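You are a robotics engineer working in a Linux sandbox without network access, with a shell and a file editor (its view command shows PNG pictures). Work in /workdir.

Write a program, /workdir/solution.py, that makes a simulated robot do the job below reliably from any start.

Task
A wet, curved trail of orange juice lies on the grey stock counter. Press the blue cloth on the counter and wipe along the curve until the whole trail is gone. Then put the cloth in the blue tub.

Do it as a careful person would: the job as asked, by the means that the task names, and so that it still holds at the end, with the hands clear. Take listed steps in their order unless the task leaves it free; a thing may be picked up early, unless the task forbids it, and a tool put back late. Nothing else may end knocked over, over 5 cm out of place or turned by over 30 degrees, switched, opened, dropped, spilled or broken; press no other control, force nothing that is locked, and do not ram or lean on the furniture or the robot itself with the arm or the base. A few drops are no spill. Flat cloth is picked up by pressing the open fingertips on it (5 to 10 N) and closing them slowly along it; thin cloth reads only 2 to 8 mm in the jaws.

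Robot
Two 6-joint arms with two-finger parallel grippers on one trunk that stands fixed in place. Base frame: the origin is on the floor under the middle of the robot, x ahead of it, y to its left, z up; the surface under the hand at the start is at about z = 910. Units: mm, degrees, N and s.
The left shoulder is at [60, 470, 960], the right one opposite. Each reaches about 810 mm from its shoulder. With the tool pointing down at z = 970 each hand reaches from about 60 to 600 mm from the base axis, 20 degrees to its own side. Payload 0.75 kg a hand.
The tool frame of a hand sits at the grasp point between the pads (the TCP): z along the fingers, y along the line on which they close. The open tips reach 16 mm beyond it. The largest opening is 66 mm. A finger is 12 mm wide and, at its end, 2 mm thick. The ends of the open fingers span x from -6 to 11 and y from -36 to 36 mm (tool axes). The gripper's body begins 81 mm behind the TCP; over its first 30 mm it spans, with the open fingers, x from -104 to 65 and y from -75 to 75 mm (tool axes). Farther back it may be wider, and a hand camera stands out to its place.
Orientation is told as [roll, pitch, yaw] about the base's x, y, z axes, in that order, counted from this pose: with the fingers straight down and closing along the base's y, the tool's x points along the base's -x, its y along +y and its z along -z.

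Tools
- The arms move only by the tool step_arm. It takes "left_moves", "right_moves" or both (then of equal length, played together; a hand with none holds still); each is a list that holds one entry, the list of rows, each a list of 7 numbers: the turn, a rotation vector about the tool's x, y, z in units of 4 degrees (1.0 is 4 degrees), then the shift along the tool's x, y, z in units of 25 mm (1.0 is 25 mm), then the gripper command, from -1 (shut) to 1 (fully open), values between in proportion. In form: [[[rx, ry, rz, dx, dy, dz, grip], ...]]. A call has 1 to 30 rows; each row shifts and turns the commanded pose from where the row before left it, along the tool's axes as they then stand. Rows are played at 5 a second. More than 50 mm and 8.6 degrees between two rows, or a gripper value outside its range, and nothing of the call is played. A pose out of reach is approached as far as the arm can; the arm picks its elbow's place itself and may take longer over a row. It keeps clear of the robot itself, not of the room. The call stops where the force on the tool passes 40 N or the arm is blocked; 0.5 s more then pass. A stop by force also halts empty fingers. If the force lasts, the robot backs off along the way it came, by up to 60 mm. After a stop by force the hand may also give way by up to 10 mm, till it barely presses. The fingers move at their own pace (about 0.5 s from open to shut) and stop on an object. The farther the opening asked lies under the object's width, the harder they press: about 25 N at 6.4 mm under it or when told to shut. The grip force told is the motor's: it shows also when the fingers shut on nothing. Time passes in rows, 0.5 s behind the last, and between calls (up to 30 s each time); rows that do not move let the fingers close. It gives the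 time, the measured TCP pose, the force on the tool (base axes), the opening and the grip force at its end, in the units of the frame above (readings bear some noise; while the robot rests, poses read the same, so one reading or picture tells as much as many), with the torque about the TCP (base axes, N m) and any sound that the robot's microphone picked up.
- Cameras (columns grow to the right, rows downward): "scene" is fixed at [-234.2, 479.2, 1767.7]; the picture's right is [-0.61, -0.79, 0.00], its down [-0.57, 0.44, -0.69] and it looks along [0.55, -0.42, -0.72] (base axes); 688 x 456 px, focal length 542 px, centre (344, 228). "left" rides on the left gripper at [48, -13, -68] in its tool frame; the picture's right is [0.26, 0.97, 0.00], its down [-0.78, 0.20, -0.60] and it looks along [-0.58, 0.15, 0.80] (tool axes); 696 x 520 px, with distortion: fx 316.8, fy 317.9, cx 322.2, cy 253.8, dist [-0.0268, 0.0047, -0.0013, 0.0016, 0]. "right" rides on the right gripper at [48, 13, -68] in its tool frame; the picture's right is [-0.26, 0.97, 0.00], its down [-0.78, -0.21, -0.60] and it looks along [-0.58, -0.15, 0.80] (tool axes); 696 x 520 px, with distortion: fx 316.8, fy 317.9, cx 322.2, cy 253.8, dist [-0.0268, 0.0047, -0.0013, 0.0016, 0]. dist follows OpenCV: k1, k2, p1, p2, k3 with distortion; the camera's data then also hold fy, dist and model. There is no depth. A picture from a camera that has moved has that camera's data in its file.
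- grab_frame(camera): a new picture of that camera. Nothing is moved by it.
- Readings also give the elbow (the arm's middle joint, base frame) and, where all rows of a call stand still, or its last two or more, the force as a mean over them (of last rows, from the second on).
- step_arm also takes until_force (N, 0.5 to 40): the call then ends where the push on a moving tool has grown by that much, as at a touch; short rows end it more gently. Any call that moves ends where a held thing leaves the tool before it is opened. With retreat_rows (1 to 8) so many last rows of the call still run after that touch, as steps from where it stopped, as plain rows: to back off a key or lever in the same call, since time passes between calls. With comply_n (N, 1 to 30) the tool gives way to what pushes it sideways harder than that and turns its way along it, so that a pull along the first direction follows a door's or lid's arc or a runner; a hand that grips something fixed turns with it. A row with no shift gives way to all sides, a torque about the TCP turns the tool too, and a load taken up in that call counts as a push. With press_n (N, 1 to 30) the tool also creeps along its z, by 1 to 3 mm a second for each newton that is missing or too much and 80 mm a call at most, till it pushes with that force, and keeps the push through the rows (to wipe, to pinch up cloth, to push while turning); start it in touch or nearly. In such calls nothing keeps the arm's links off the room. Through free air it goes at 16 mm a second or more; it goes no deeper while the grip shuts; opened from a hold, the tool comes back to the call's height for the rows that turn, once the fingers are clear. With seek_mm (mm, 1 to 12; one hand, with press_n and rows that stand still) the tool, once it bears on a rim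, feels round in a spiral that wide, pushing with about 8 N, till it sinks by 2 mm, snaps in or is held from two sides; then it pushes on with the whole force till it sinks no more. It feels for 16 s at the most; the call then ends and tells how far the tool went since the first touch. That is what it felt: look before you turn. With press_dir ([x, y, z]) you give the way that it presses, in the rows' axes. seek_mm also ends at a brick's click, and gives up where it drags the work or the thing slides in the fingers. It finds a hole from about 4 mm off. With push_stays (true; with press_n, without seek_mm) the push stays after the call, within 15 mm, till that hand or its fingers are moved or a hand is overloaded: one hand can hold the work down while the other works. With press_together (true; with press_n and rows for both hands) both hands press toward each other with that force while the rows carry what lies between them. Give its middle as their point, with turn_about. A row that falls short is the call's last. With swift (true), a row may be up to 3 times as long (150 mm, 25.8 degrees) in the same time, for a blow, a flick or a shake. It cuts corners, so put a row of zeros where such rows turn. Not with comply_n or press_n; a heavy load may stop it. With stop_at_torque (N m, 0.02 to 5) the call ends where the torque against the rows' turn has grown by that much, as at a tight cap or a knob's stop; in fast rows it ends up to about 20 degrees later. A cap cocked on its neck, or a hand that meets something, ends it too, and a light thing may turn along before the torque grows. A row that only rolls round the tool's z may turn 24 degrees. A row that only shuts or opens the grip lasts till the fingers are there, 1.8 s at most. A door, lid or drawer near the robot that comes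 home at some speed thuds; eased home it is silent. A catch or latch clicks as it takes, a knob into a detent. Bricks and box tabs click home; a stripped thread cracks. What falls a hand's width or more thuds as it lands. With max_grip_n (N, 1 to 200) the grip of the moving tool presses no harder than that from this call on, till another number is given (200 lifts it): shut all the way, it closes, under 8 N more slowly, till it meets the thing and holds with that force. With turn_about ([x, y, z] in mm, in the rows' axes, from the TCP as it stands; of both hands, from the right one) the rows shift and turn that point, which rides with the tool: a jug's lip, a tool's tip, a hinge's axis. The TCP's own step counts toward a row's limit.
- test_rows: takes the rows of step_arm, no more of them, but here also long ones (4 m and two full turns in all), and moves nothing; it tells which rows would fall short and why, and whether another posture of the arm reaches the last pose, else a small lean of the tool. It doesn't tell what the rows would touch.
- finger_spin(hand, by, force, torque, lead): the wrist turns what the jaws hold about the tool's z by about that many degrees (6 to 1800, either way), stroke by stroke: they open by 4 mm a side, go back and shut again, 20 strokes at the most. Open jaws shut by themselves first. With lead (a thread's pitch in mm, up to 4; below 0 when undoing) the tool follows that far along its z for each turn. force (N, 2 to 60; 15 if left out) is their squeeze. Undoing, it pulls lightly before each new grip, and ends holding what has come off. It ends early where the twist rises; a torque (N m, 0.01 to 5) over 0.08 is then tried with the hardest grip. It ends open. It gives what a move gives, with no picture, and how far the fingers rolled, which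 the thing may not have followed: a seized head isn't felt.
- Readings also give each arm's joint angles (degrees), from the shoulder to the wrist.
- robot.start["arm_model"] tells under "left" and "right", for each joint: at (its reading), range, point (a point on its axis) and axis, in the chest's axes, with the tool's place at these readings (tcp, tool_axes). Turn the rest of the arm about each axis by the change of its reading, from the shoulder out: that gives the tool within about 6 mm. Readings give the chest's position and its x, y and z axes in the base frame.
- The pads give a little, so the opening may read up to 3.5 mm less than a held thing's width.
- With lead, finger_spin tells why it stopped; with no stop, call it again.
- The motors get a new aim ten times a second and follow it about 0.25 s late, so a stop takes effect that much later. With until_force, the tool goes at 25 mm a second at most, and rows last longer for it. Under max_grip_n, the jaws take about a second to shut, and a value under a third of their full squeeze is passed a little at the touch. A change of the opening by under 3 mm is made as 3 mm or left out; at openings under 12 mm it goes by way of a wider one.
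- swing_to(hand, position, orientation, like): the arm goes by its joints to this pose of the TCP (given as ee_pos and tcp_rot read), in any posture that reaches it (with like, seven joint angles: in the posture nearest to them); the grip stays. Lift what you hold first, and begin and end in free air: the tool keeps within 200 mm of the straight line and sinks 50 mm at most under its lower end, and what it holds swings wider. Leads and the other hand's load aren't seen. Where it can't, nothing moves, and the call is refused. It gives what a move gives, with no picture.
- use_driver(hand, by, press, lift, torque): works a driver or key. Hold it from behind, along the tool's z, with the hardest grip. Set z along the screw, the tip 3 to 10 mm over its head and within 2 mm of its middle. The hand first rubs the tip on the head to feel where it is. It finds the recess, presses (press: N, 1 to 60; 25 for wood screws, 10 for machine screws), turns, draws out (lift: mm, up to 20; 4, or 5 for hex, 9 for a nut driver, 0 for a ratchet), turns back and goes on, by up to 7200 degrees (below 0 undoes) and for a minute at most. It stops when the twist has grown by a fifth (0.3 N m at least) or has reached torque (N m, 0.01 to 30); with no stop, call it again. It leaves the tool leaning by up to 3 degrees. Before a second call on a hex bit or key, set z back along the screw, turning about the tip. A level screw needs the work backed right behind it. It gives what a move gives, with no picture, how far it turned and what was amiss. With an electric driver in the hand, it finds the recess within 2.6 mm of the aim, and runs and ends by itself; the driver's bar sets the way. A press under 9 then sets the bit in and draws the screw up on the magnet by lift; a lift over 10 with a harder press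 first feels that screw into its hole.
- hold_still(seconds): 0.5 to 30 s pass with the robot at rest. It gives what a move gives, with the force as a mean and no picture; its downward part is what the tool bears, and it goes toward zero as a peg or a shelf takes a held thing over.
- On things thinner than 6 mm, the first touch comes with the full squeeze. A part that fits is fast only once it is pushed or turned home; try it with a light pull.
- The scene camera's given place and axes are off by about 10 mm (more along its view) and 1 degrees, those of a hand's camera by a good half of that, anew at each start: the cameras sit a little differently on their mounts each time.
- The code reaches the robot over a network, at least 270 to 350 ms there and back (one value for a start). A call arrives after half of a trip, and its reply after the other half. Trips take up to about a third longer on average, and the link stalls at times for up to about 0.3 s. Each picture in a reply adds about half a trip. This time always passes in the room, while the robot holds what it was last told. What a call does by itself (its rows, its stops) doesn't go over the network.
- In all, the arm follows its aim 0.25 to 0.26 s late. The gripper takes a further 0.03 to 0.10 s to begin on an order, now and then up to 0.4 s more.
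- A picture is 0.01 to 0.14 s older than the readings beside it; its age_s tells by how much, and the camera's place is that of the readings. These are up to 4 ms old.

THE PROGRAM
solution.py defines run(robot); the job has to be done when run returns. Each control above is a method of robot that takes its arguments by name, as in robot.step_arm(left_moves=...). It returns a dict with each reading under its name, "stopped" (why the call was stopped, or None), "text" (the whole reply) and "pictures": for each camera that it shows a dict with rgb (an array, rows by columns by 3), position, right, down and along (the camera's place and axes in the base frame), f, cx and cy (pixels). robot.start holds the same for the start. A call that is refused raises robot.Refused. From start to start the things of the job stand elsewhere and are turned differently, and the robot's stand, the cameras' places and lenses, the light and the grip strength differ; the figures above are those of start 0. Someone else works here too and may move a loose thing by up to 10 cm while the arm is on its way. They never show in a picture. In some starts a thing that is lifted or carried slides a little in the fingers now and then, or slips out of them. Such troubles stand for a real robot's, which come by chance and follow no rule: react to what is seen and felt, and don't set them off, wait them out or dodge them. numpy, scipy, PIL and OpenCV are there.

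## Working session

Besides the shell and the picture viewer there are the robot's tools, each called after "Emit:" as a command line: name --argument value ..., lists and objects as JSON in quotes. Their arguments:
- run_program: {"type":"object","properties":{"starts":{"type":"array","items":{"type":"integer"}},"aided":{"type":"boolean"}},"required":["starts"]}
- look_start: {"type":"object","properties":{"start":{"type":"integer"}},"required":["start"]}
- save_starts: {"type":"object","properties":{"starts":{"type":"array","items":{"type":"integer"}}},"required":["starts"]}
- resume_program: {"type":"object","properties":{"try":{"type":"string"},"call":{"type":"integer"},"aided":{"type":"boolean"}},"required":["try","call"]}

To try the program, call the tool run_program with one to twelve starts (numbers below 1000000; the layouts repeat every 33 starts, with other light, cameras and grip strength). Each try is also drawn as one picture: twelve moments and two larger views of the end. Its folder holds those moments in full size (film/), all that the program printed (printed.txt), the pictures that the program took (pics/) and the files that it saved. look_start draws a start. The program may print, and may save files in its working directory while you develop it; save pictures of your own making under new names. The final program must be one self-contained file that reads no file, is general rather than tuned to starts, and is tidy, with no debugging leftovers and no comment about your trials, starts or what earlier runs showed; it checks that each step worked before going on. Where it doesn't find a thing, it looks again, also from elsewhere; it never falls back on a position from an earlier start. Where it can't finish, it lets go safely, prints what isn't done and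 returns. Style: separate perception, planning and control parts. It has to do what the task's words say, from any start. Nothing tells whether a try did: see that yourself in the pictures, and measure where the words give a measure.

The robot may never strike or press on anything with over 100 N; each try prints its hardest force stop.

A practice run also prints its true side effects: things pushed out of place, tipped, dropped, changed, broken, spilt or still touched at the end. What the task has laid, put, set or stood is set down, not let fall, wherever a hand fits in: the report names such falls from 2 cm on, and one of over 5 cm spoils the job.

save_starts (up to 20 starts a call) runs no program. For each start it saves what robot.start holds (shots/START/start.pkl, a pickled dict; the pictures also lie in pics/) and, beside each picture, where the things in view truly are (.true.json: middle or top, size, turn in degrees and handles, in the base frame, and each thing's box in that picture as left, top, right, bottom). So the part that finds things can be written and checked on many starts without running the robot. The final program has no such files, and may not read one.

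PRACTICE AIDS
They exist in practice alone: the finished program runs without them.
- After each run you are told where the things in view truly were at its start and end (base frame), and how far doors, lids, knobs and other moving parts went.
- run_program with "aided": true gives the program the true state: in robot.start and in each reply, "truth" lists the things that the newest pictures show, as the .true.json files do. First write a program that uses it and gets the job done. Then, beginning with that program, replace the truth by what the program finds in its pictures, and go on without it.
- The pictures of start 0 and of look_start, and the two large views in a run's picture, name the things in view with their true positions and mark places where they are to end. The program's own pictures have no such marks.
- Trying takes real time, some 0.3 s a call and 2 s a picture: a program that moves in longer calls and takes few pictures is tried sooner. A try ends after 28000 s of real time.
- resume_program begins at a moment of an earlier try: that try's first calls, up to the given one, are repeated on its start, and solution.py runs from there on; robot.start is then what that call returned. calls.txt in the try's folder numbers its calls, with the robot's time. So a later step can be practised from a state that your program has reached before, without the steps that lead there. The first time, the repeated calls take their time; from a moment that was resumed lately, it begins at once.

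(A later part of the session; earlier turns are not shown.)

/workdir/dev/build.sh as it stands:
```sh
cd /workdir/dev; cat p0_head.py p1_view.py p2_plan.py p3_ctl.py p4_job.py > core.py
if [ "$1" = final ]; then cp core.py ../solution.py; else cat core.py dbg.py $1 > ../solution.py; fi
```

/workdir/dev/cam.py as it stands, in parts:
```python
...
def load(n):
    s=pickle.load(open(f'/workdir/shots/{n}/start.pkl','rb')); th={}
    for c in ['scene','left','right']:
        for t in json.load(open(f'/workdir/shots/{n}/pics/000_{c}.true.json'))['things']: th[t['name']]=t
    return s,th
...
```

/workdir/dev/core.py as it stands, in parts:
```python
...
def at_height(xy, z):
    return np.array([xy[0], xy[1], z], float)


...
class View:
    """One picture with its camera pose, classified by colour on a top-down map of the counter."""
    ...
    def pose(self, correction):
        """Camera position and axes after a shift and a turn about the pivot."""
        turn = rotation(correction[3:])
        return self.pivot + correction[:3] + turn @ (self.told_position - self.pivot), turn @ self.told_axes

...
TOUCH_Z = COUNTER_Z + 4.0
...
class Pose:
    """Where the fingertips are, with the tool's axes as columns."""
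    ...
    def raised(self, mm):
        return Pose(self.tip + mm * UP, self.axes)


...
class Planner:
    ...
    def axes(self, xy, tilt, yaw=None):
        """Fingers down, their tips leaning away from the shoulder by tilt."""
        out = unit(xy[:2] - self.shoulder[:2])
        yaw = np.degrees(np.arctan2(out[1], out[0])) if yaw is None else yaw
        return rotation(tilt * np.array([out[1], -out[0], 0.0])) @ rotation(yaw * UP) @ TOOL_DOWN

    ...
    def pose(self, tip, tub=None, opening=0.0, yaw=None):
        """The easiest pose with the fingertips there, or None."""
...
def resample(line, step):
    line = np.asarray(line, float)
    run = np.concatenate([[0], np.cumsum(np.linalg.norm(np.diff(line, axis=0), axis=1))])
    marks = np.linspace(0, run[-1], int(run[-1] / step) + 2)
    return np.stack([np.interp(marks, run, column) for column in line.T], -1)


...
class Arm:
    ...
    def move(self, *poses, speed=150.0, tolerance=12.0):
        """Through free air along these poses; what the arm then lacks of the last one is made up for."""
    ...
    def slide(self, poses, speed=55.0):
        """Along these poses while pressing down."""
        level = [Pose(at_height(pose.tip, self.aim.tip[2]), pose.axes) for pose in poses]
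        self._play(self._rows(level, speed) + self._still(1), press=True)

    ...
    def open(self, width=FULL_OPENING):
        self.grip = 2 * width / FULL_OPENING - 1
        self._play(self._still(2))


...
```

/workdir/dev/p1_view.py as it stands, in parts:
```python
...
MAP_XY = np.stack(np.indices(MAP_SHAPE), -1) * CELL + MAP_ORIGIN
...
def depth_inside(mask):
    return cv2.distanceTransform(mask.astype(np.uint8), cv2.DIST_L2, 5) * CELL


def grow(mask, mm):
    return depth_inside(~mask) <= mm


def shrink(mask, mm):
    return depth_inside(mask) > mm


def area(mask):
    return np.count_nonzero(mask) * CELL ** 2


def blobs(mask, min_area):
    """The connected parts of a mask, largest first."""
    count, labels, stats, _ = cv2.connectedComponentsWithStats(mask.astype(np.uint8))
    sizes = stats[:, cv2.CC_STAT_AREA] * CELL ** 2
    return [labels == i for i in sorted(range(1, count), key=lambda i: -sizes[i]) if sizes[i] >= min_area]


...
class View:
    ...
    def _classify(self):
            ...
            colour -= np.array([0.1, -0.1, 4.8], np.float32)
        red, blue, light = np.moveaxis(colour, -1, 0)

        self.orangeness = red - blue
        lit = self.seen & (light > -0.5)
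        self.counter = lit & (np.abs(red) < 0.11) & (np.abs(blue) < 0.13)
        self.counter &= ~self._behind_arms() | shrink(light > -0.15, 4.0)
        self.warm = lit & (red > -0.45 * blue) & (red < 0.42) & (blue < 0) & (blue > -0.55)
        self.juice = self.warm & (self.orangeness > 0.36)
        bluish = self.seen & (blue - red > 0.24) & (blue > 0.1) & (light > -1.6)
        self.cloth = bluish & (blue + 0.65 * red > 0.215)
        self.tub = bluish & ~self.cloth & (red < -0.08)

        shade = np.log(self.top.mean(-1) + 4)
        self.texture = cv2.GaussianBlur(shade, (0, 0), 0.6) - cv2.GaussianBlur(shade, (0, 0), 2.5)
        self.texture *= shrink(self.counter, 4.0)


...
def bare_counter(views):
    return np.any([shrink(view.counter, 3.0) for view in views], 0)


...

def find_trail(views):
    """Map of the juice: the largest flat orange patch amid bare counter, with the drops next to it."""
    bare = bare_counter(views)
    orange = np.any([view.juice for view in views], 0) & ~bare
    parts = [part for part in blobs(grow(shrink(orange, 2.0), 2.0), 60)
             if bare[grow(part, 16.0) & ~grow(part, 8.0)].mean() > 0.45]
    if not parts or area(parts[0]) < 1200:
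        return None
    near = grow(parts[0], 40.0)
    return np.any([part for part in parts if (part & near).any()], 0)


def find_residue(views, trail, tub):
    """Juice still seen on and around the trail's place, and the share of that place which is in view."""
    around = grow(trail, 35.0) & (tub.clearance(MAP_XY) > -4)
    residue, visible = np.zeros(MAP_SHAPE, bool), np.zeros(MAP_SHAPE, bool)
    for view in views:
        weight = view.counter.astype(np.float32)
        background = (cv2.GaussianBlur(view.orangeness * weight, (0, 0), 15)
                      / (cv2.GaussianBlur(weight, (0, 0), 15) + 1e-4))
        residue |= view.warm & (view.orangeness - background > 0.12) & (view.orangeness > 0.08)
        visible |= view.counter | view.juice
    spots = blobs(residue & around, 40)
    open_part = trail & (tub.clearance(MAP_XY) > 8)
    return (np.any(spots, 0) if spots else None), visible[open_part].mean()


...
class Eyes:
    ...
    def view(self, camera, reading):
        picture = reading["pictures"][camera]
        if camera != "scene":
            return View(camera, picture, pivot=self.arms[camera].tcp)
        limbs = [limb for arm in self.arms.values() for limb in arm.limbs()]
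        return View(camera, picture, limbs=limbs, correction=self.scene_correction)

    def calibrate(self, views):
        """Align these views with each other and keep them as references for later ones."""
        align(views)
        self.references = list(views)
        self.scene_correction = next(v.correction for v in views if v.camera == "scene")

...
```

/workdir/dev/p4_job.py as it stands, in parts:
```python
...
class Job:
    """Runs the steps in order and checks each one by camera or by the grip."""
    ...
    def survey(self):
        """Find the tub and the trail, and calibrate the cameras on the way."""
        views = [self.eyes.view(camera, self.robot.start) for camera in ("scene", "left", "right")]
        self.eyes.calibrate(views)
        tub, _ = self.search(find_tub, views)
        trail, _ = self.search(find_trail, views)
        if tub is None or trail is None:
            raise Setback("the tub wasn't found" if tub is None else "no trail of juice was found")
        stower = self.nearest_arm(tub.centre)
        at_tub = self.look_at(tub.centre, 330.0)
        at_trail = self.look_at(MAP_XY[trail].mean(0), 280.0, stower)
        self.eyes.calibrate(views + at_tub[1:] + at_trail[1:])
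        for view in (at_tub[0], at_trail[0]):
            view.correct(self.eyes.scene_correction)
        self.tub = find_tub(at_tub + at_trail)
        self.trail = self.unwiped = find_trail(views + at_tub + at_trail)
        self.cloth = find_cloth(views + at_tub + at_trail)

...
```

View /workdir/pics/m0.png

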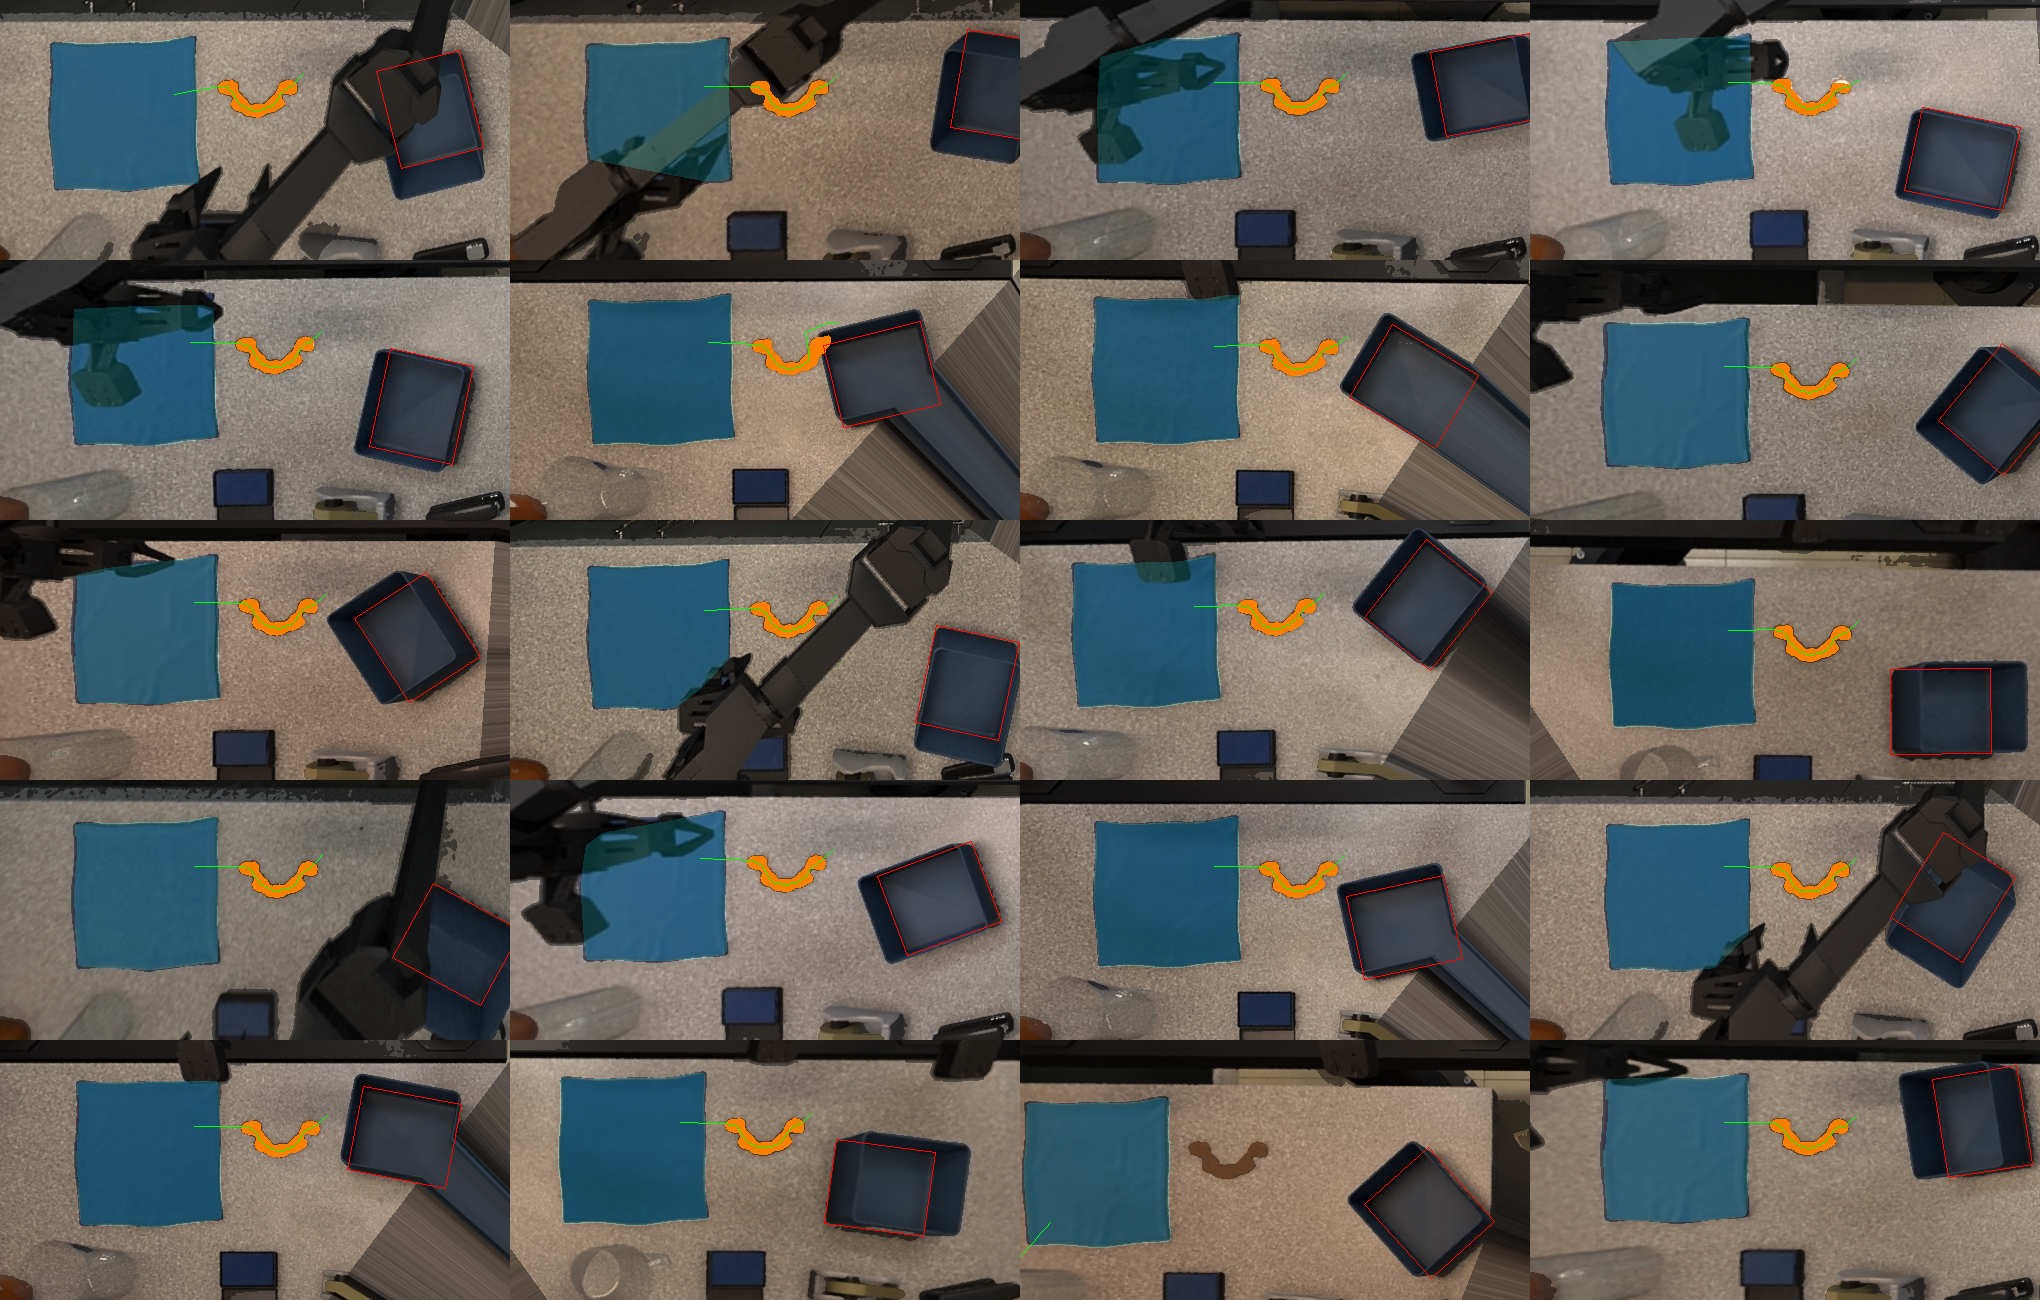

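```bash
cd /workdir/dev; python3 - <<'EOF'
s=open('p1_view.py').read()
s=s.replace('''        self.juice = self.warm & (self.orangeness > 0.36)
''','''        self.juice = self.warm & (self.orangeness > 0.36)
        self.vivid = self.seen & (red > 0.3) & (self.orangeness > 0.9)
''')
a=s.index('def find_trail'); b=s.index('def find_residue')
s=s[:a]+'''def find_trail(views, witnesses=1):
    """Map of the juice: the largest thin orange patch amid bare counter, with the drops next to it.

    It must not be part of a vividly orange thing, and so many views must show it at the same place.
    """
    bare = bare_counter(views)
    votes = np.sum([view.juice & ~grow(shrink(view.vivid, 3.0), 40.0) for view in views], 0)
    parts = [part for part in blobs(grow(shrink((votes > 0) & ~bare, 2.0), 2.0), 60)
             if bare[grow(part, 16.0) & ~grow(part, 8.0)].mean() > 0.45
             and depth_inside(part).max() < 35 and np.median(votes[part]) >= witnesses]
    if not parts or area(parts[0]) < 1200:
        return None
    near = grow(parts[0], 40.0)
    return np.any([part for part in parts if (part & near).any()], 0)


'''+s[b:]
open('p1_view.py','w').write(s)
s=open('p4_job.py').read()
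s=s.replace("find_trail(views + at_tub + at_trail)","find_trail([at_tub[0], *at_trail, *views[1:]], witnesses=2)")
open('p4_job.py','w').write(s)
EOF
sh build.sh; cat > t4.py <<'EOF'
from core import *
import cam,time
np.set_printoptions(precision=2, suppress=True, linewidth=200)
class Rb: pass
for n in range(20):
    s,th=cam.load(n); rb=Rb(); rb.start=s; J=Job(rb)
    V=[J.eyes.view(c,s) for c in ['scene','left','right']]; J.eyes.calibrate(V)
    out=[]
    for vs in [V,V[:1],V[1:2],V[2:]]:
        tr=find_trail(vs); out.append(None if tr is None else (int(area(tr)),*MAP_XY[tr].mean(0).round().astype(int).tolist()))
    print(n,out,[int(area(v.vivid)) for v in V], [float(np.percentile(v.orangeness[v.juice&find_trail(V)],99).round(2)) for v in V[:1]])
EOF
python3 t4.py
```

```text
0 [(4936, 376, 94), (4700, 377, 93), (4916, 376, 94), None] [8364, 0, 9332] [0.6100000143051147]
1 [(4788, 376, 137), (3072, 382, 158), (4704, 376, 137), None] [4048, 0, 9128] [0.6200000047683716]
2 [(4868, 373, 138), (4556, 373, 137), (4804, 373, 138), None] [8936, 0, 9072] [0.6499999761581421]
3 [(4564, 375, 138), (3688, 376, 136), (4856, 373, 141), None] [12612, 0, 8904] [0.5899999737739563]
4 [(4900, 370, 129), (4372, 371, 127), (4884, 370, 129), None] [7952, 0, 9276] [0.6499999761581421]
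5 [(5156, 371, 145), (3684, 374, 133), (5072, 371, 145), (4696, 374, 139)] [14144, 0, 11464] [0.5699999928474426]
6 [(4908, 374, 135), (4264, 374, 133), (4824, 375, 136), (4532, 376, 131)] [12128, 0, 11176] [0.6100000143051147]
7 [(4772, 422, 139), (4604, 422, 137), (2572, 424, 174), None] [140, 0, 6416] [0.6499999761581421]
8 [(4860, 373, 135), (4608, 374, 134), (4768, 373, 135), None] [5428, 0, 9036] [0.6600000262260437]
9 [(4672, 378, 137), (4460, 378, 137), (4652, 378, 137), None] [6932, 0, 7480] [0.6100000143051147]
10 [(4872, 374, 92), (4276, 373, 89), (4760, 374, 92), (4728, 374, 92)] [7588, 0, 1948] [0.6200000047683716]
11 [(4840, 427, 142), (4604, 427, 142), (4736, 427, 142), (1536, 418, 191)] [0, 0, 7252] [0.6899999976158142]
12 [(4808, 378, 135), (4428, 378, 136), (4788, 378, 135), None] [10360, 0, 9128] [0.6000000238418579]
13 [(4840, 366, 132), (4500, 367, 131), (4724, 366, 132), None] [4536, 0, 8972] [0.6299999952316284]
14 [(4816, 379, 135), (4268, 379, 133), (4760, 379, 135), (4740, 379, 136)] [13020, 0, 8756] [0.6000000238418579]
15 [(4824, 380, 139), (4644, 380, 138), (4780, 380, 138), None] [7284, 0, 9336] [0.6200000047683716]
16 [(4836, 377, 139), (4252, 376, 137), (4820, 377, 139), None] [13428, 0, 9300] [0.6000000238418579]
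17 [(4980, 372, 88), (4640, 373, 87), (4940, 373, 87), (1364, 359, 142)] [0, 0, 11820] [0.6499999761581421]
18 [(4596, 420, -4), (4504, 420, -5), None, None] [252, 0, 4448] [0.6399999856948853]
19 [(4836, 373, 137), (5488, 681, -463), (4544, 372, 138), None] [2624, 0, 9200] [0.6299999952316284]
/workdir/dev/core.py:68: RuntimeWarning: overflow encountered in multiply
  return cv2.distanceTransform(mask.astype(np.uint8), cv2.DIST_L2, 5) * CELL
```

Emit:
run_program --starts '[3,5]'

```text
start 3: the program ran to its end; ended at 100 s after 43 calls; force stops 0; side effects: none; picture: runs/004_start3/film.png
truly, at the start (base frame, mm): microfibre cloth middle [401.0, -121.0, 913.0], its own corners [[248.0, 20.0, 913.0], [260.0, -264.0, 913.0], [546.0, -257.0, 913.0], [534.0, 27.0, 915.0]], 100% lying open; returns tub middle [495.0, 439.0, 945.0], turned 78.0 degrees; lid middle [680.0, -400.0, 1149.0], turned -100.0 degrees; cleaner bottle middle [680.0, -400.0, 1034.0], turned -100.0 degrees; ink pad middle [670.0, 80.0, 918.0], turned -90.0 degrees; tape dispenser middle [670.0, 300.0, 946.0], turned -96.0 degrees
truly, at the end (base frame, mm): microfibre cloth middle [485.0, 441.0, 938.0], its own corners [[446.0, 441.0, 917.0], [477.0, 396.0, 921.0], [561.0, 372.0, 920.0], [468.0, 490.0, 917.0]], 22% lying open; returns tub middle [495.0, 439.0, 945.0], turned 78.0 degrees; lid middle [680.0, -400.0, 1149.0], turned -100.0 degrees; ink pad middle [670.0, 80.0, 918.0], turned -90.0 degrees; cleaner bottle middle [680.0, -400.0, 1034.0], turned -100.0 degrees; tape dispenser middle [670.0, 300.0, 946.0], turned -96.0 degrees
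truly, parts that move: stapler arm turns from 0 (shut) to 9 (open) degrees: -0 at the start, -0 to -0 on the way, -0 at the end; light switch rocker turns from -7 (shut) to 7 (open) degrees: 7 at the start, 7 to 7 on the way, 7 at the end; top stock counter drawer slides from 0 (shut) to 475 (open) mm: 0 at the start, 0 to 0 on the way, 0 at the end
4
  t=54 l n=10   tip=[ 340.  235. 1043.] aim=[ 338.  236. 1050.] tilt=1 F=[ 1.  2. -9.] w=30.1
  t=56 l n=2   tip=[ 339.  235. 1044.] aim=[ 338.  236. 1050.] tilt=1 F=[ 6. -3. -1.] w=66.0
  t=58 l n=10   tip=[ 280.  160. 1163.] aim=[ 280.  160. 1162.] tilt=12 F=[ -4.   7. -12.] w=66.0
  look 8 [('scene', array([ -3., -10., -12.,  -1.,   0.,  -1.])), ('left', array([ 3.,  2.,  1.,  4., -1.,  1.]))]
# update_tub: tub (array([498., 441.]), 78) cloth (array([393., 133.]), np.float64(72956.0)) trail 4524.0
# locate_cloth: tub (array([498., 441.]), 78) cloth (array([393., 133.]), np.float64(72956.0)) trail 4524.0
  t=63 l n=12   tip=[ 392.  136. 1022.] aim=[ 392.  136. 1010.] tilt=1 F=[-2.  1.  2.] w=66.0
  look 10 [('scene', array([ -3., -10., -12.,  -1.,   0.,  -1.])), ('left', array([-0.,  4.,  2.,  5., -1.,  0.]))]
# update_tub: tub (array([498., 441.]), 78) cloth (array([393., 133.]), np.float64(72956.0)) trail 4524.0
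  t=66 l n=6   tip=[393. 134. 940.] aim=[392. 136. 929.] tilt=1 F=[ 3. -2.  6.] w=66.0
  t=69 l n=8 P tip=[393. 134. 916.] aim=[392. 136. 904.] tilt=1 F=[ 3. -3.  9.] w=66.0
  t=73 l n=12 P tip=[395. 133. 914.] aim=[392. 136. 902.] tilt=1 F=[ 5. -5. 12.] w=4.3
  t=77 l n=15   tip=[ 396.  133. 1176.] aim=[ 392.  136. 1183.] tilt=31 F=[ 13. -13.  13.] w=4.0
  t=81 l n=16   tip=[ 494.  442. 1186.] aim=[ 498.  441. 1183.] tilt=26 F=[-15.  -0. -15.] w=4.0
  look 12 [('scene', array([ -3., -10., -12.,  -1.,   0.,  -1.])), ('left', array([-2., -0., -1.,  3.,  2.,  1.]))]
# update_tub: tub (array([498., 441.]), 78) cloth None trail 4524.0
residue None 1.0
  t=88 l n=22   tip=[498. 441. 947.] aim=[498. 441. 942.] tilt=1 F=[3. 1. 8.] w=4.0
  t=89 l n=2   tip=[497. 441. 946.] aim=[498. 441. 942.] tilt=1 F=[ 4. -0.  7.] w=30.1
  t=92 l n=8   tip=[ 499.  441. 1044.] aim=[ 498.  441. 1050.] tilt=1 F=[-10.   2.  -9.] w=30.1
  t=93 l n=2   tip=[ 498.  440. 1044.] aim=[ 498.  441. 1050.] tilt=1 F=[-10.   1.  -9.] w=66.0
  t=95 l n=5   tip=[ 419.  429. 1152.] aim=[ 414.  426. 1161.] tilt=5 F=[-0.  2. -9.] w=66.0
  look 14 [('scene', array([ -3., -10., -12.,  -1.,   0.,  -1.])), ('left', array([-2., -1.,  3.,  4.,  2.,  1.]))]
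# update_tub: tub (array([498., 441.]), 78) cloth None trail 4524.0
in tub (np.float64(16684.0), np.float64(0.0))
  t=99 l n=9   tip=[ 320.  144. 1109.] aim=[ 322.  141. 1109.] tilt=6 F=[-9. 11. -8.] w=66.0
  look 16 [('scene', array([ -3., -10., -12.,  -1.,   0.,  -1.])), ('left', array([ 2.,  2.,  2.,  4., -1.,  1.]))]
residue None 1.0

start 5: the program ran to its end; ended at 181 s after 80 calls; force stops 0; side effects: none; picture: runs/004_start5/film.png
truly, at the start (base frame, mm): microfibre cloth middle [401.0, -121.0, 913.0], its own corners [[248.0, 20.0, 913.0], [260.0, -264.0, 913.0], [546.0, -257.0, 913.0], [534.0, 27.0, 915.0]], 100% lying open; returns tub middle [410.0, 321.0, 945.0], turned -77.0 degrees; measuring jug middle [640.0, -180.0, 982.0], turned 110.0 degrees
truly, at the end (base frame, mm): microfibre cloth middle [391.0, 367.0, 938.0], its own corners [[323.0, 378.0, 917.0], [417.0, 284.0, 921.0], [466.0, 291.0, 917.0], [385.0, 335.0, 917.0]], 24% lying open; returns tub middle [402.0, 367.0, 945.0], turned -83.0 degrees; lid middle [680.0, -400.0, 1149.0], turned -100.0 degrees; ink pad middle [670.0, 80.0, 918.0], turned -90.0 degrees; cleaner bottle middle [680.0, -400.0, 1034.0], turned -100.0 degrees; tape dispenser middle [670.0, 300.0, 946.0], turned -96.0 degrees
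truly, parts that move: top stock counter drawer slides from 0 (shut) to 475 (open) mm: 0 at the start, 0 to 0 on the way, 0 at the end; stapler arm turns from 0 (shut) to 9 (open) degrees: -0 at the start, -0 to -0 on the way, -0 at the end; left stock counter cupboard door turns from 0 (shut) to 94 (open) degrees: 0 at the start, 0 to 0 on the way, 0 at the end; light switch rocker turns from -7 (shut) to 7 (open) degrees: 7 at the start, 7 to 7 on the way, 7 at the end
07., 357.]), np.float64(16456.0)) trail 5112.0
Setback: something has been moved
  t=139 l n=5   tip=[ 381.  339. 1156.] aim=[ 385.  333. 1156.] tilt=1 F=[-16.   7. -17.] w=66.0
  look 22 [('scene', array([  0.,  -3., -27.,   1.,   2.,  -1.])), ('left', array([-2., -3.,  4., -1., -0., -0.]))]
# update_tub: tub (array([402., 365.]), 97) cloth (array([424., 351.]), np.float64(20448.0)) trail 5112.0
# locate_cloth: tub (array([402., 365.]), 97) cloth (array([424., 351.]), np.float64(20448.0)) trail 5112.0
  t=142 l n=7   tip=[ 422.  350. 1011.] aim=[ 424.  352. 1010.] tilt=1 F=[ 3. -1.  8.] w=66.0
  look 24 [('scene', array([  0.,  -3., -27.,   1.,   2.,  -1.])), ('left', array([-2., -2.,  5., -1., -0.,  0.]))]
# update_tub: tub (array([402., 365.]), 97) cloth (array([424., 351.]), np.float64(20448.0)) trail 5112.0
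  t=146 l n=5   tip=[421. 353. 936.] aim=[424. 352. 944.] tilt=9 F=[14. -5.  2.] w=66.0
  t=148 l n=8 P tip=[423. 352. 924.] aim=[424. 352. 912.] tilt=11 F=[ 4. -1.  9.] w=66.0
  t=150 l n=8 P tip=[425. 352. 922.] aim=[424. 352. 910.] tilt=11 F=[ 3. -2. 14.] w=66.0
  t=154 l n=12 P tip=[426. 353. 921.] aim=[424. 352. 909.] tilt=12 F=[ 5.  0. 12.] w=15.6
  t=159 l n=20   tip=[ 427.  355. 1250.] aim=[ 424.  352. 1255.] tilt=33 F=[10. -4. 10.] w=14.8
  t=160 l n=3   tip=[ 405.  368. 1248.] aim=[ 402.  365. 1255.] tilt=28 F=[  0.  -2. -10.] w=14.8
  look 26 [('scene', array([  0.,  -3., -27.,   1.,   2.,  -1.])), ('left', array([-6., -2.,  1., -1., -0., -0.]))]
# update_tub: tub (array([402., 365.]), 97) cloth None trail 5112.0
residue None 1.0
  t=168 l n=29   tip=[401. 367. 950.] aim=[402. 365. 942.] tilt=1 F=[ 2. -1.  8.] w=14.8
  t=170 l n=2   tip=[401. 367. 950.] aim=[402. 365. 942.] tilt=1 F=[ 0. -0. -0.] w=29.9
  t=173 l n=8   tip=[ 402.  367. 1041.] aim=[ 402.  365. 1050.] tilt=2 F=[ -1.  -2. -10.] w=29.9
  t=175 l n=2   tip=[ 402.  367. 1041.] aim=[ 402.  365. 1050.] tilt=2 F=[ 3. -0.  2.] w=65.8
  t=177 l n=5   tip=[ 350.  353. 1151.] aim=[ 349.  350. 1156.] tilt=2 F=[ -1.   1. -11.] w=65.8
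  look 28 [('scene', array([  0.,  -3., -27.,   1.,   2.,  -1.])), ('left', array([-2., -4.,  4., -1., -0.,  0.]))]
# update_tub: tub (array([402., 365.]), 97) cloth None trail 5112.0
in tub (np.float64(19644.0), np.float64(0.0))
  t=180 l n=7   tip=[ 313.  155. 1112.] aim=[ 319.  148. 1109.] tilt=6 F=[-10.  14. -12.] w=65.8
  look 30 [('scene', array([  0.,  -3., -27.,   1.,   2.,  -1.])), ('left', array([-2., -1.,  6., -1.,  1.,  0.]))]
residue None 1.0
```

```bash
cd /workdir; sed 's/array//g; s/np.float64//g' runs/004_start5/printed.txt | grep -v "  look" | cut -c1-150 | head -75
```

```text
solution.py:68: RuntimeWarning: overflow encountered in multiply
  return cv2.distanceTransform(mask.astype(np.uint8), cv2.DIST_L2, 5) * CELL
  t=3 r n=10   tip=[ 301. -471. 1147.] aim=[ 300. -470. 1150.] tilt=1 F=[11.  1. 12.] w=66.0
  t=6 l n=7   tip=[ 359.  306. 1151.] aim=[ 356.  308. 1156.] tilt=1 F=[ 16. -10.  15.] w=66.0
  t=9 l n=6   tip=[ 317.  154. 1109.] aim=[ 318.  148. 1109.] tilt=6 F=[-11.  14. -11.] w=66.0
# survey: tub (([410., 321.]), 103) cloth (([ 403., -117.]), (81064.0)) trail 5112.0
  t=15 l n=15   tip=[ 352.  -22. 1012.] aim=[ 352.  -24. 1010.] tilt=24 F=[-13.  22.  -9.] w=66.0
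# update_tub: tub (([410., 321.]), 103) cloth (([ 403., -117.]), (81064.0)) trail 5112.0
  t=18 l n=6   tip=[352. -23. 931.] aim=[352. -24. 929.] tilt=16 F=[-10.  19.  -3.] w=66.0
  t=21 l n=8 P tip=[354. -26. 913.] aim=[352. -24. 901.] tilt=17 F=[ 3. -4.  8.] w=66.0
  t=30 l n=12 P tip=[356. -30. 911.] aim=[352. -24. 899.] tilt=18 F=[  9. -14.  16.] w=6.5
  t=41 l n=45 P tip=[320. 205. 915.] aim=[304. 234. 903.] tilt=35 F=[ 11. -19.  28.] w=4.2
  t=50 l n=35 P tip=[366.  73. 911.] aim=[351.  75. 899.] tilt=2 F=[-6. 18. 12.] w=4.2
  t=59 l n=35 P tip=[317. 211. 915.] aim=[304. 234. 903.] tilt=33 F=[  8. -14.  19.] w=4.2
  t=60 l n=2   tip=[317. 212. 915.] aim=[304. 234. 903.] tilt=33 F=[ 4. -8. 14.] w=29.1
  t=63 l n=12   tip=[ 309.  225. 1046.] aim=[ 304.  234. 1050.] tilt=0 F=[-12.  10.  -9.] w=30.2
  t=65 l n=2   tip=[ 309.  225. 1046.] aim=[ 304.  234. 1050.] tilt=0 F=[ 0.  0. -0.] w=66.0
  t=68 l n=10   tip=[ 295.  151. 1157.] aim=[ 289.  158. 1160.] tilt=9 F=[-10.  15. -16.] w=66.0
# update_tub: tub (([403., 366.]), 97) cloth (([348., 115.]), (71892.0)) trail 5112.0
# locate_cloth: tub (([403., 366.]), 97) cloth (([348., 115.]), (71892.0)) trail 5112.0
  t=73 l n=13   tip=[ 351.  100. 1012.] aim=[ 344.  112. 1010.] tilt=1 F=[ 3. -4.  8.] w=66.0
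  t=74 l n=2   tip=[346. 107. 992.] aim=[ 344.  112. 1010.] tilt=1 F=[ 16. -20.   6.] w=66.0
  t=75 l n=3   tip=[ 344.  113. 1002.] aim=[ 344.  112. 1010.] tilt=2 F=[ -2.   3. -10.] w=66.0
# update_tub: tub (([403., 366.]), 97) cloth (([348., 115.]), (71892.0)) trail 5112.0
  t=79 l n=6   tip=[344. 114. 939.] aim=[344. 112. 929.] tilt=0 F=[ 6. -8.  5.] w=66.0
  t=81 l n=8 P tip=[346. 113. 919.] aim=[344. 112. 907.] tilt=1 F=[ 3. -5.  7.] w=66.0
  t=83 l n=8 P tip=[346. 112. 911.] aim=[344. 112. 899.] tilt=2 F=[ 5. -6. 13.] w=65.8
  t=92 l n=12 P tip=[348. 112. 911.] aim=[344. 112. 899.] tilt=2 F=[ 4. -3. 12.] w=7.0
  t=96 l n=16   tip=[ 346.  113. 1168.] aim=[ 344.  112. 1183.] tilt=26 F=[ 3. -4. -3.] w=6.2
  t=98 l n=3   tip=[ 343.  114. 1187.] aim=[ 344.  112. 1183.] tilt=27 F=[ -4.   8. -14.] w=6.2
  t=101 l n=13   tip=[ 399.  370. 1192.] aim=[ 403.  366. 1183.] tilt=10 F=[-15.   4. -19.] w=6.2
# update_tub: tub (([665., 338.]), 42) cloth None trail 5112.0
  t=106 l n=13   tip=[ 660.  342. 1191.] aim=[ 665.  338. 1183.] tilt=59 F=[-14.   3.  -7.] w=6.2
# update_tub: tub (([420., 353.]), 8) cloth None trail 5112.0
  t=110 l n=13   tip=[ 424.  356. 1185.] aim=[ 420.  353. 1183.] tilt=13 F=[ 6. -0. -3.] w=6.2
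# update_tub: tub (([702., 307.]), 124) cloth None trail 5112.0
residue None 1.0
Setback: left arm: a pose is out of reach
  t=116 l n=19   tip=[422. 357. 959.] aim=[424. 356. 942.] tilt=1 F=[ 2. -2.  8.] w=6.2
  t=118 l n=3   tip=[424. 356. 946.] aim=[424. 356. 942.] tilt=1 F=[ 3.  0. 10.] w=6.2
  t=124 l n=2   tip=[424. 356. 946.] aim=[424. 356. 942.] tilt=1 F=[-2. -0. -0.] w=30.2
  t=127 l n=8   tip=[ 423.  356. 1034.] aim=[ 424.  356. 1050.] tilt=2 F=[ -1.  -1. -10.] w=30.4
  t=129 l n=2   tip=[ 423.  356. 1034.] aim=[ 424.  356. 1050.] tilt=2 F=[1. 1. 0.] w=66.0
  t=131 l n=8   tip=[ 286.  161. 1162.] aim=[ 289.  158. 1160.] tilt=9 F=[ -9.  14. -17.] w=66.0
# update_tub: tub (([403., 367.]), 98) cloth (([407., 357.]), (16456.0)) trail 5112.0
# locate_cloth: tub (([403., 367.]), 98) cloth (([407., 357.]), (16456.0)) trail 5112.0
  t=136 l n=11   tip=[ 408.  360. 1014.] aim=[ 408.  360. 1010.] tilt=1 F=[ 2. -2.  7.] w=66.0
# update_tub: tub (([402., 365.]), 97) cloth (([407., 357.]), (16456.0)) trail 5112.0
Setback: something has been moved
  t=139 l n=5   tip=[ 381.  339. 1156.] aim=[ 385.  333. 1156.] tilt=1 F=[-16.   7. -17.] w=66.0
# update_tub: tub (([402., 365.]), 97) cloth (([424., 351.]), (20448.0)) trail 5112.0
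# locate_cloth: tub (([402., 365.]), 97) cloth (([424., 351.]), (20448.0)) trail 5112.0
  t=142 l n=7   tip=[ 422.  350. 1011.] aim=[ 424.  352. 1010.] tilt=1 F=[ 3. -1.  8.] w=66.0
# update_tub: tub (([402., 365.]), 97) cloth (([424., 351.]), (20448.0)) trail 5112.0
  t=146 l n=5   tip=[421. 353. 936.] aim=[424. 352. 944.] tilt=9 F=[14. -5.  2.] w=66.0
  t=148 l n=8 P tip=[423. 352. 924.] aim=[424. 352. 912.] tilt=11 F=[ 4. -1.  9.] w=66.0
  t=150 l n=8 P tip=[425. 352. 922.] aim=[424. 352. 910.] tilt=11 F=[ 3. -2. 14.] w=66.0
  t=154 l n=12 P tip=[426. 353. 921.] aim=[424. 352. 909.] tilt=12 F=[ 5.  0. 12.] w=15.6
  t=159 l n=20   tip=[ 427.  355. 1250.] aim=[ 424.  352. 1255.] tilt=33 F=[10. -4. 10.] w=14.8
  t=160 l n=3   tip=[ 405.  368. 1248.] aim=[ 402.  365. 1255.] tilt=28 F=[  0.  -2. -10.] w=14.8
# update_tub: tub (([402., 365.]), 97) cloth None trail 5112.0
residue None 1.0
  t=168 l n=29   tip=[401. 367. 950.] aim=[402. 365. 942.] tilt=1 F=[ 2. -1.  8.] w=14.8
  t=170 l n=2   tip=[401. 367. 950.] aim=[402. 365. 942.] tilt=1 F=[ 0. -0. -0.] w=29.9
  t=173 l n=8   tip=[ 402.  367. 1041.] aim=[ 402.  365. 1050.] tilt=2 F=[ -1.  -2. -10.] w=29.9
  t=175 l n=2   tip=[ 402.  367. 1041.] aim=[ 402.  365. 1050.] tilt=2 F=[ 3. -0.  2.] w=65.8
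  t=177 l n=5   tip=[ 350.  353. 1151.] aim=[ 349.  350. 1156.] tilt=2 F=[ -1.   1. -11.] w=65.8
# update_tub: tub (([402., 365.]), 97) cloth None trail 5112.0
in tub ((19644.0), (0.0))
  t=180 l n=7   tip=[ 313.  155. 1112.] aim=[ 319.  148. 1109.] tilt=6 F=[-10.  14. -12.] w=65.8
residue None 1.0
```

View /workdir/runs/004_start5/film.png

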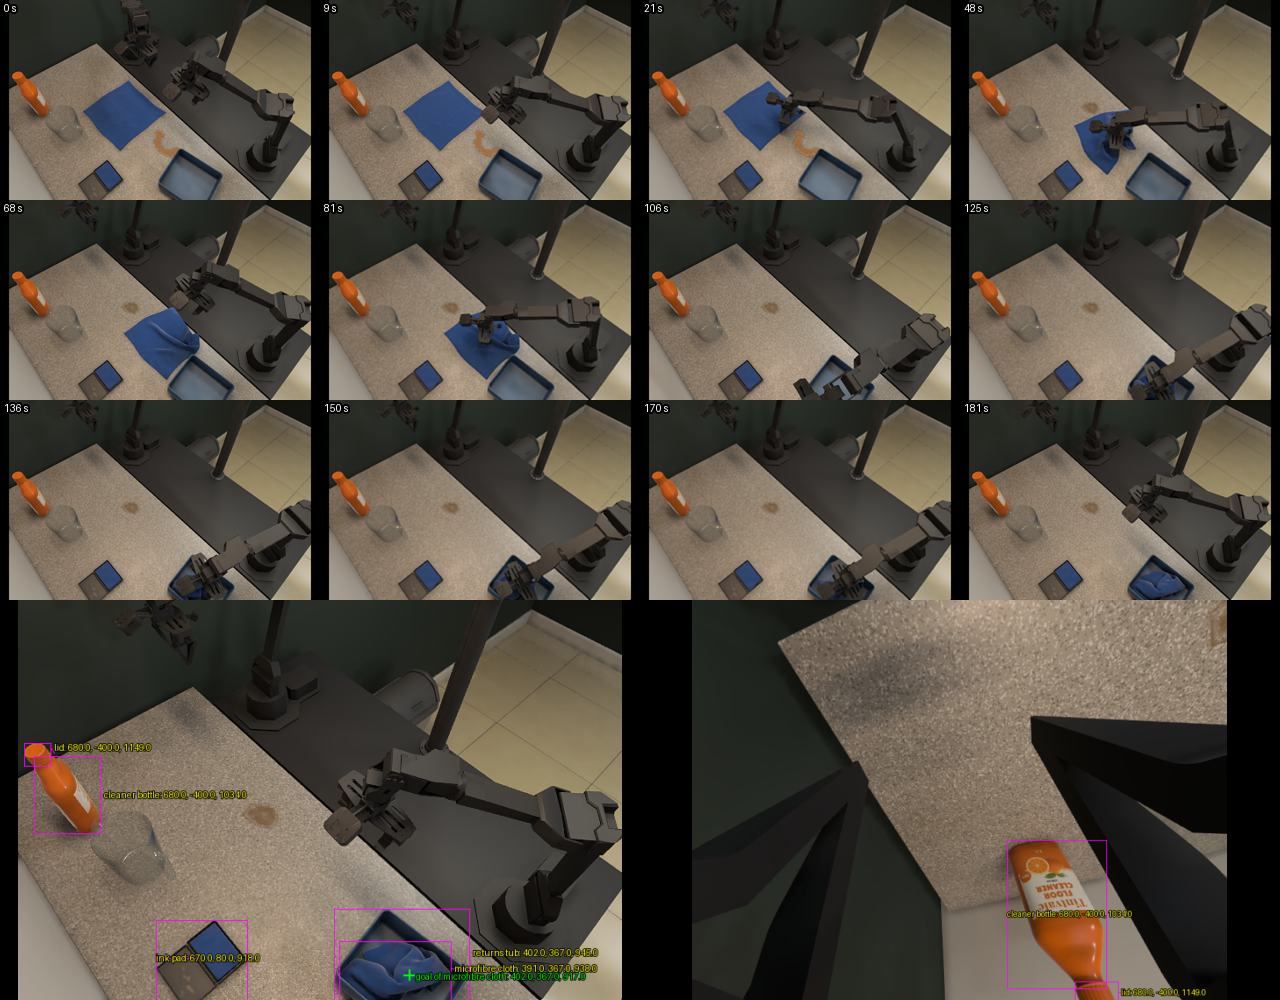

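```bash
cd /workdir/dev; grep -n "look 1[0-6]" ../runs/004_start5/printed.txt | cut -c1-40; cat > sv.py <<'EOF'
from core import *
import pickle,sys
def lv(d,n):
    k=pickle.load(open(f'{d}/view{n:02d}.pkl','rb')); return View(k['camera'],k['picture'],k['pivot'],k['limbs'],k['correction'])
def show(v):
    o=v.top.copy()*.5; o[v.counter]=(150,150,150); o[v.cloth]=(0,0,255); o[v.tub]=(0,255,255); o[v.juice]=(255,128,0); o[~v.seen]=0
    im=cv2.resize(v.picture['rgb'],(440,330))
    return np.hstack([im,o[:,150:680]]).astype('u1')
if __name__=='__main__':
    d=sys.argv[1]; ims=[show(lv(d,int(n))) for n in sys.argv[2:]]
    if len(ims)%2: ims.append(ims[0]*0)
    cv2.imwrite('/workdir/pics/m0.png',np.vstack([np.hstack(ims[i:i+2]) for i in range(0,len(ims),2)])[...,::-1])
EOF
python3 sv.py ../runs/004_start5 7 8 11 12 13 14 27 28 2>&1 | grep -v Warn
```

```text
28:  look 10 [('scene', array([  0.,  -3
37:  look 12 [('scene', array([  0.,  -3
40:  look 14 [('scene', array([  0.,  -3
43:  look 16 [('scene', array([  0.,  -3
```

View /workdir/pics/m0.png

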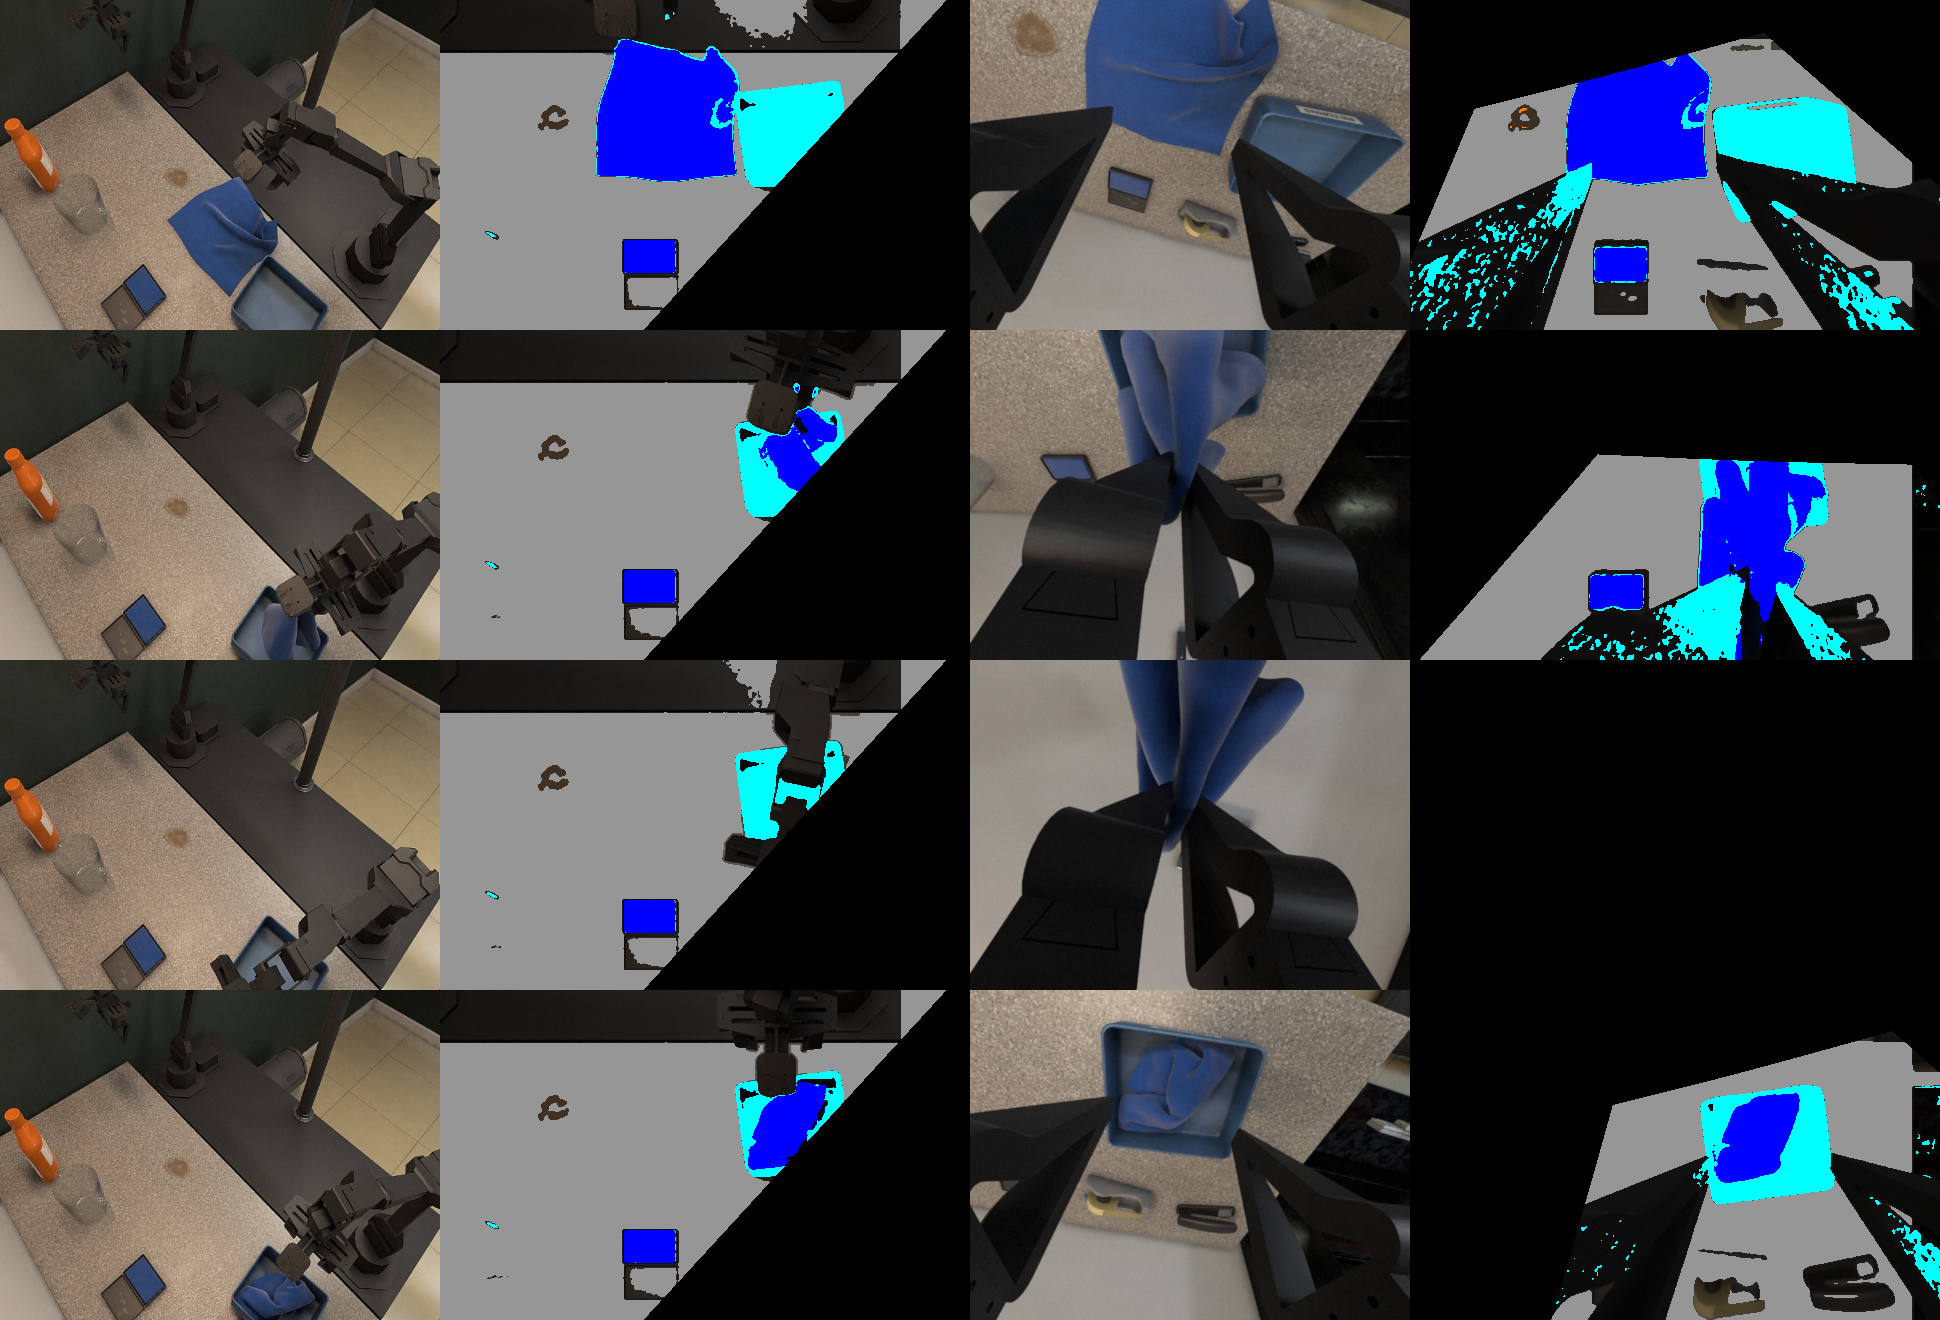

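```bash
cd /workdir/dev; sed -n 8,16p ../runs/004_start5/calls.txt; cat > e3.py <<'EOF'

def run(robot):
    J = Job(robot); A = J.arms['left']; A.grip = -1.0
    A.aim = Pose(np.array([352., -24, 899]), A.planner.axes(np.array([352., -24]), 16))
    def tr():
        r = robot.grab_frame(camera='scene'); th = {t['name']: t for t in r['truth']}
        print('    tub', th.get('returns tub', {}).get('centre'), th.get('returns tub', {}).get('yaw'), 'cloth', th.get('microfibre cloth', {}).get('own_corners'))
    def go(*pts):
        A.slide([A.planner.pose(at_height(p, TOUCH_Z)) for p in resample(np.vstack([A.aim.tip[:2], *pts]), 10)]); tr()
    go((348, 75), (385, 110), (392, 145))
    go((380, 170))
    go((355, 182))
    go((325, 195))
    go((305, 215))
    A.move(A.aim.raised(60)); A.move(A.planner.pose(np.array([330., 60, 1200]))); tr()
    robot.grab_frame(camera='left')
EOF
cat core.py dbg.py e3.py > ../solution.py
```

```text
8 15.0 s step_arm
9 15.3 s grab_frame
10 15.8 s grab_frame
11 18.3 s step_arm
12 20.7 s step_arm
13 30.5 s step_arm
14 37.3 s step_arm
15 41.2 s step_arm
16 48.0 s step_arm
```

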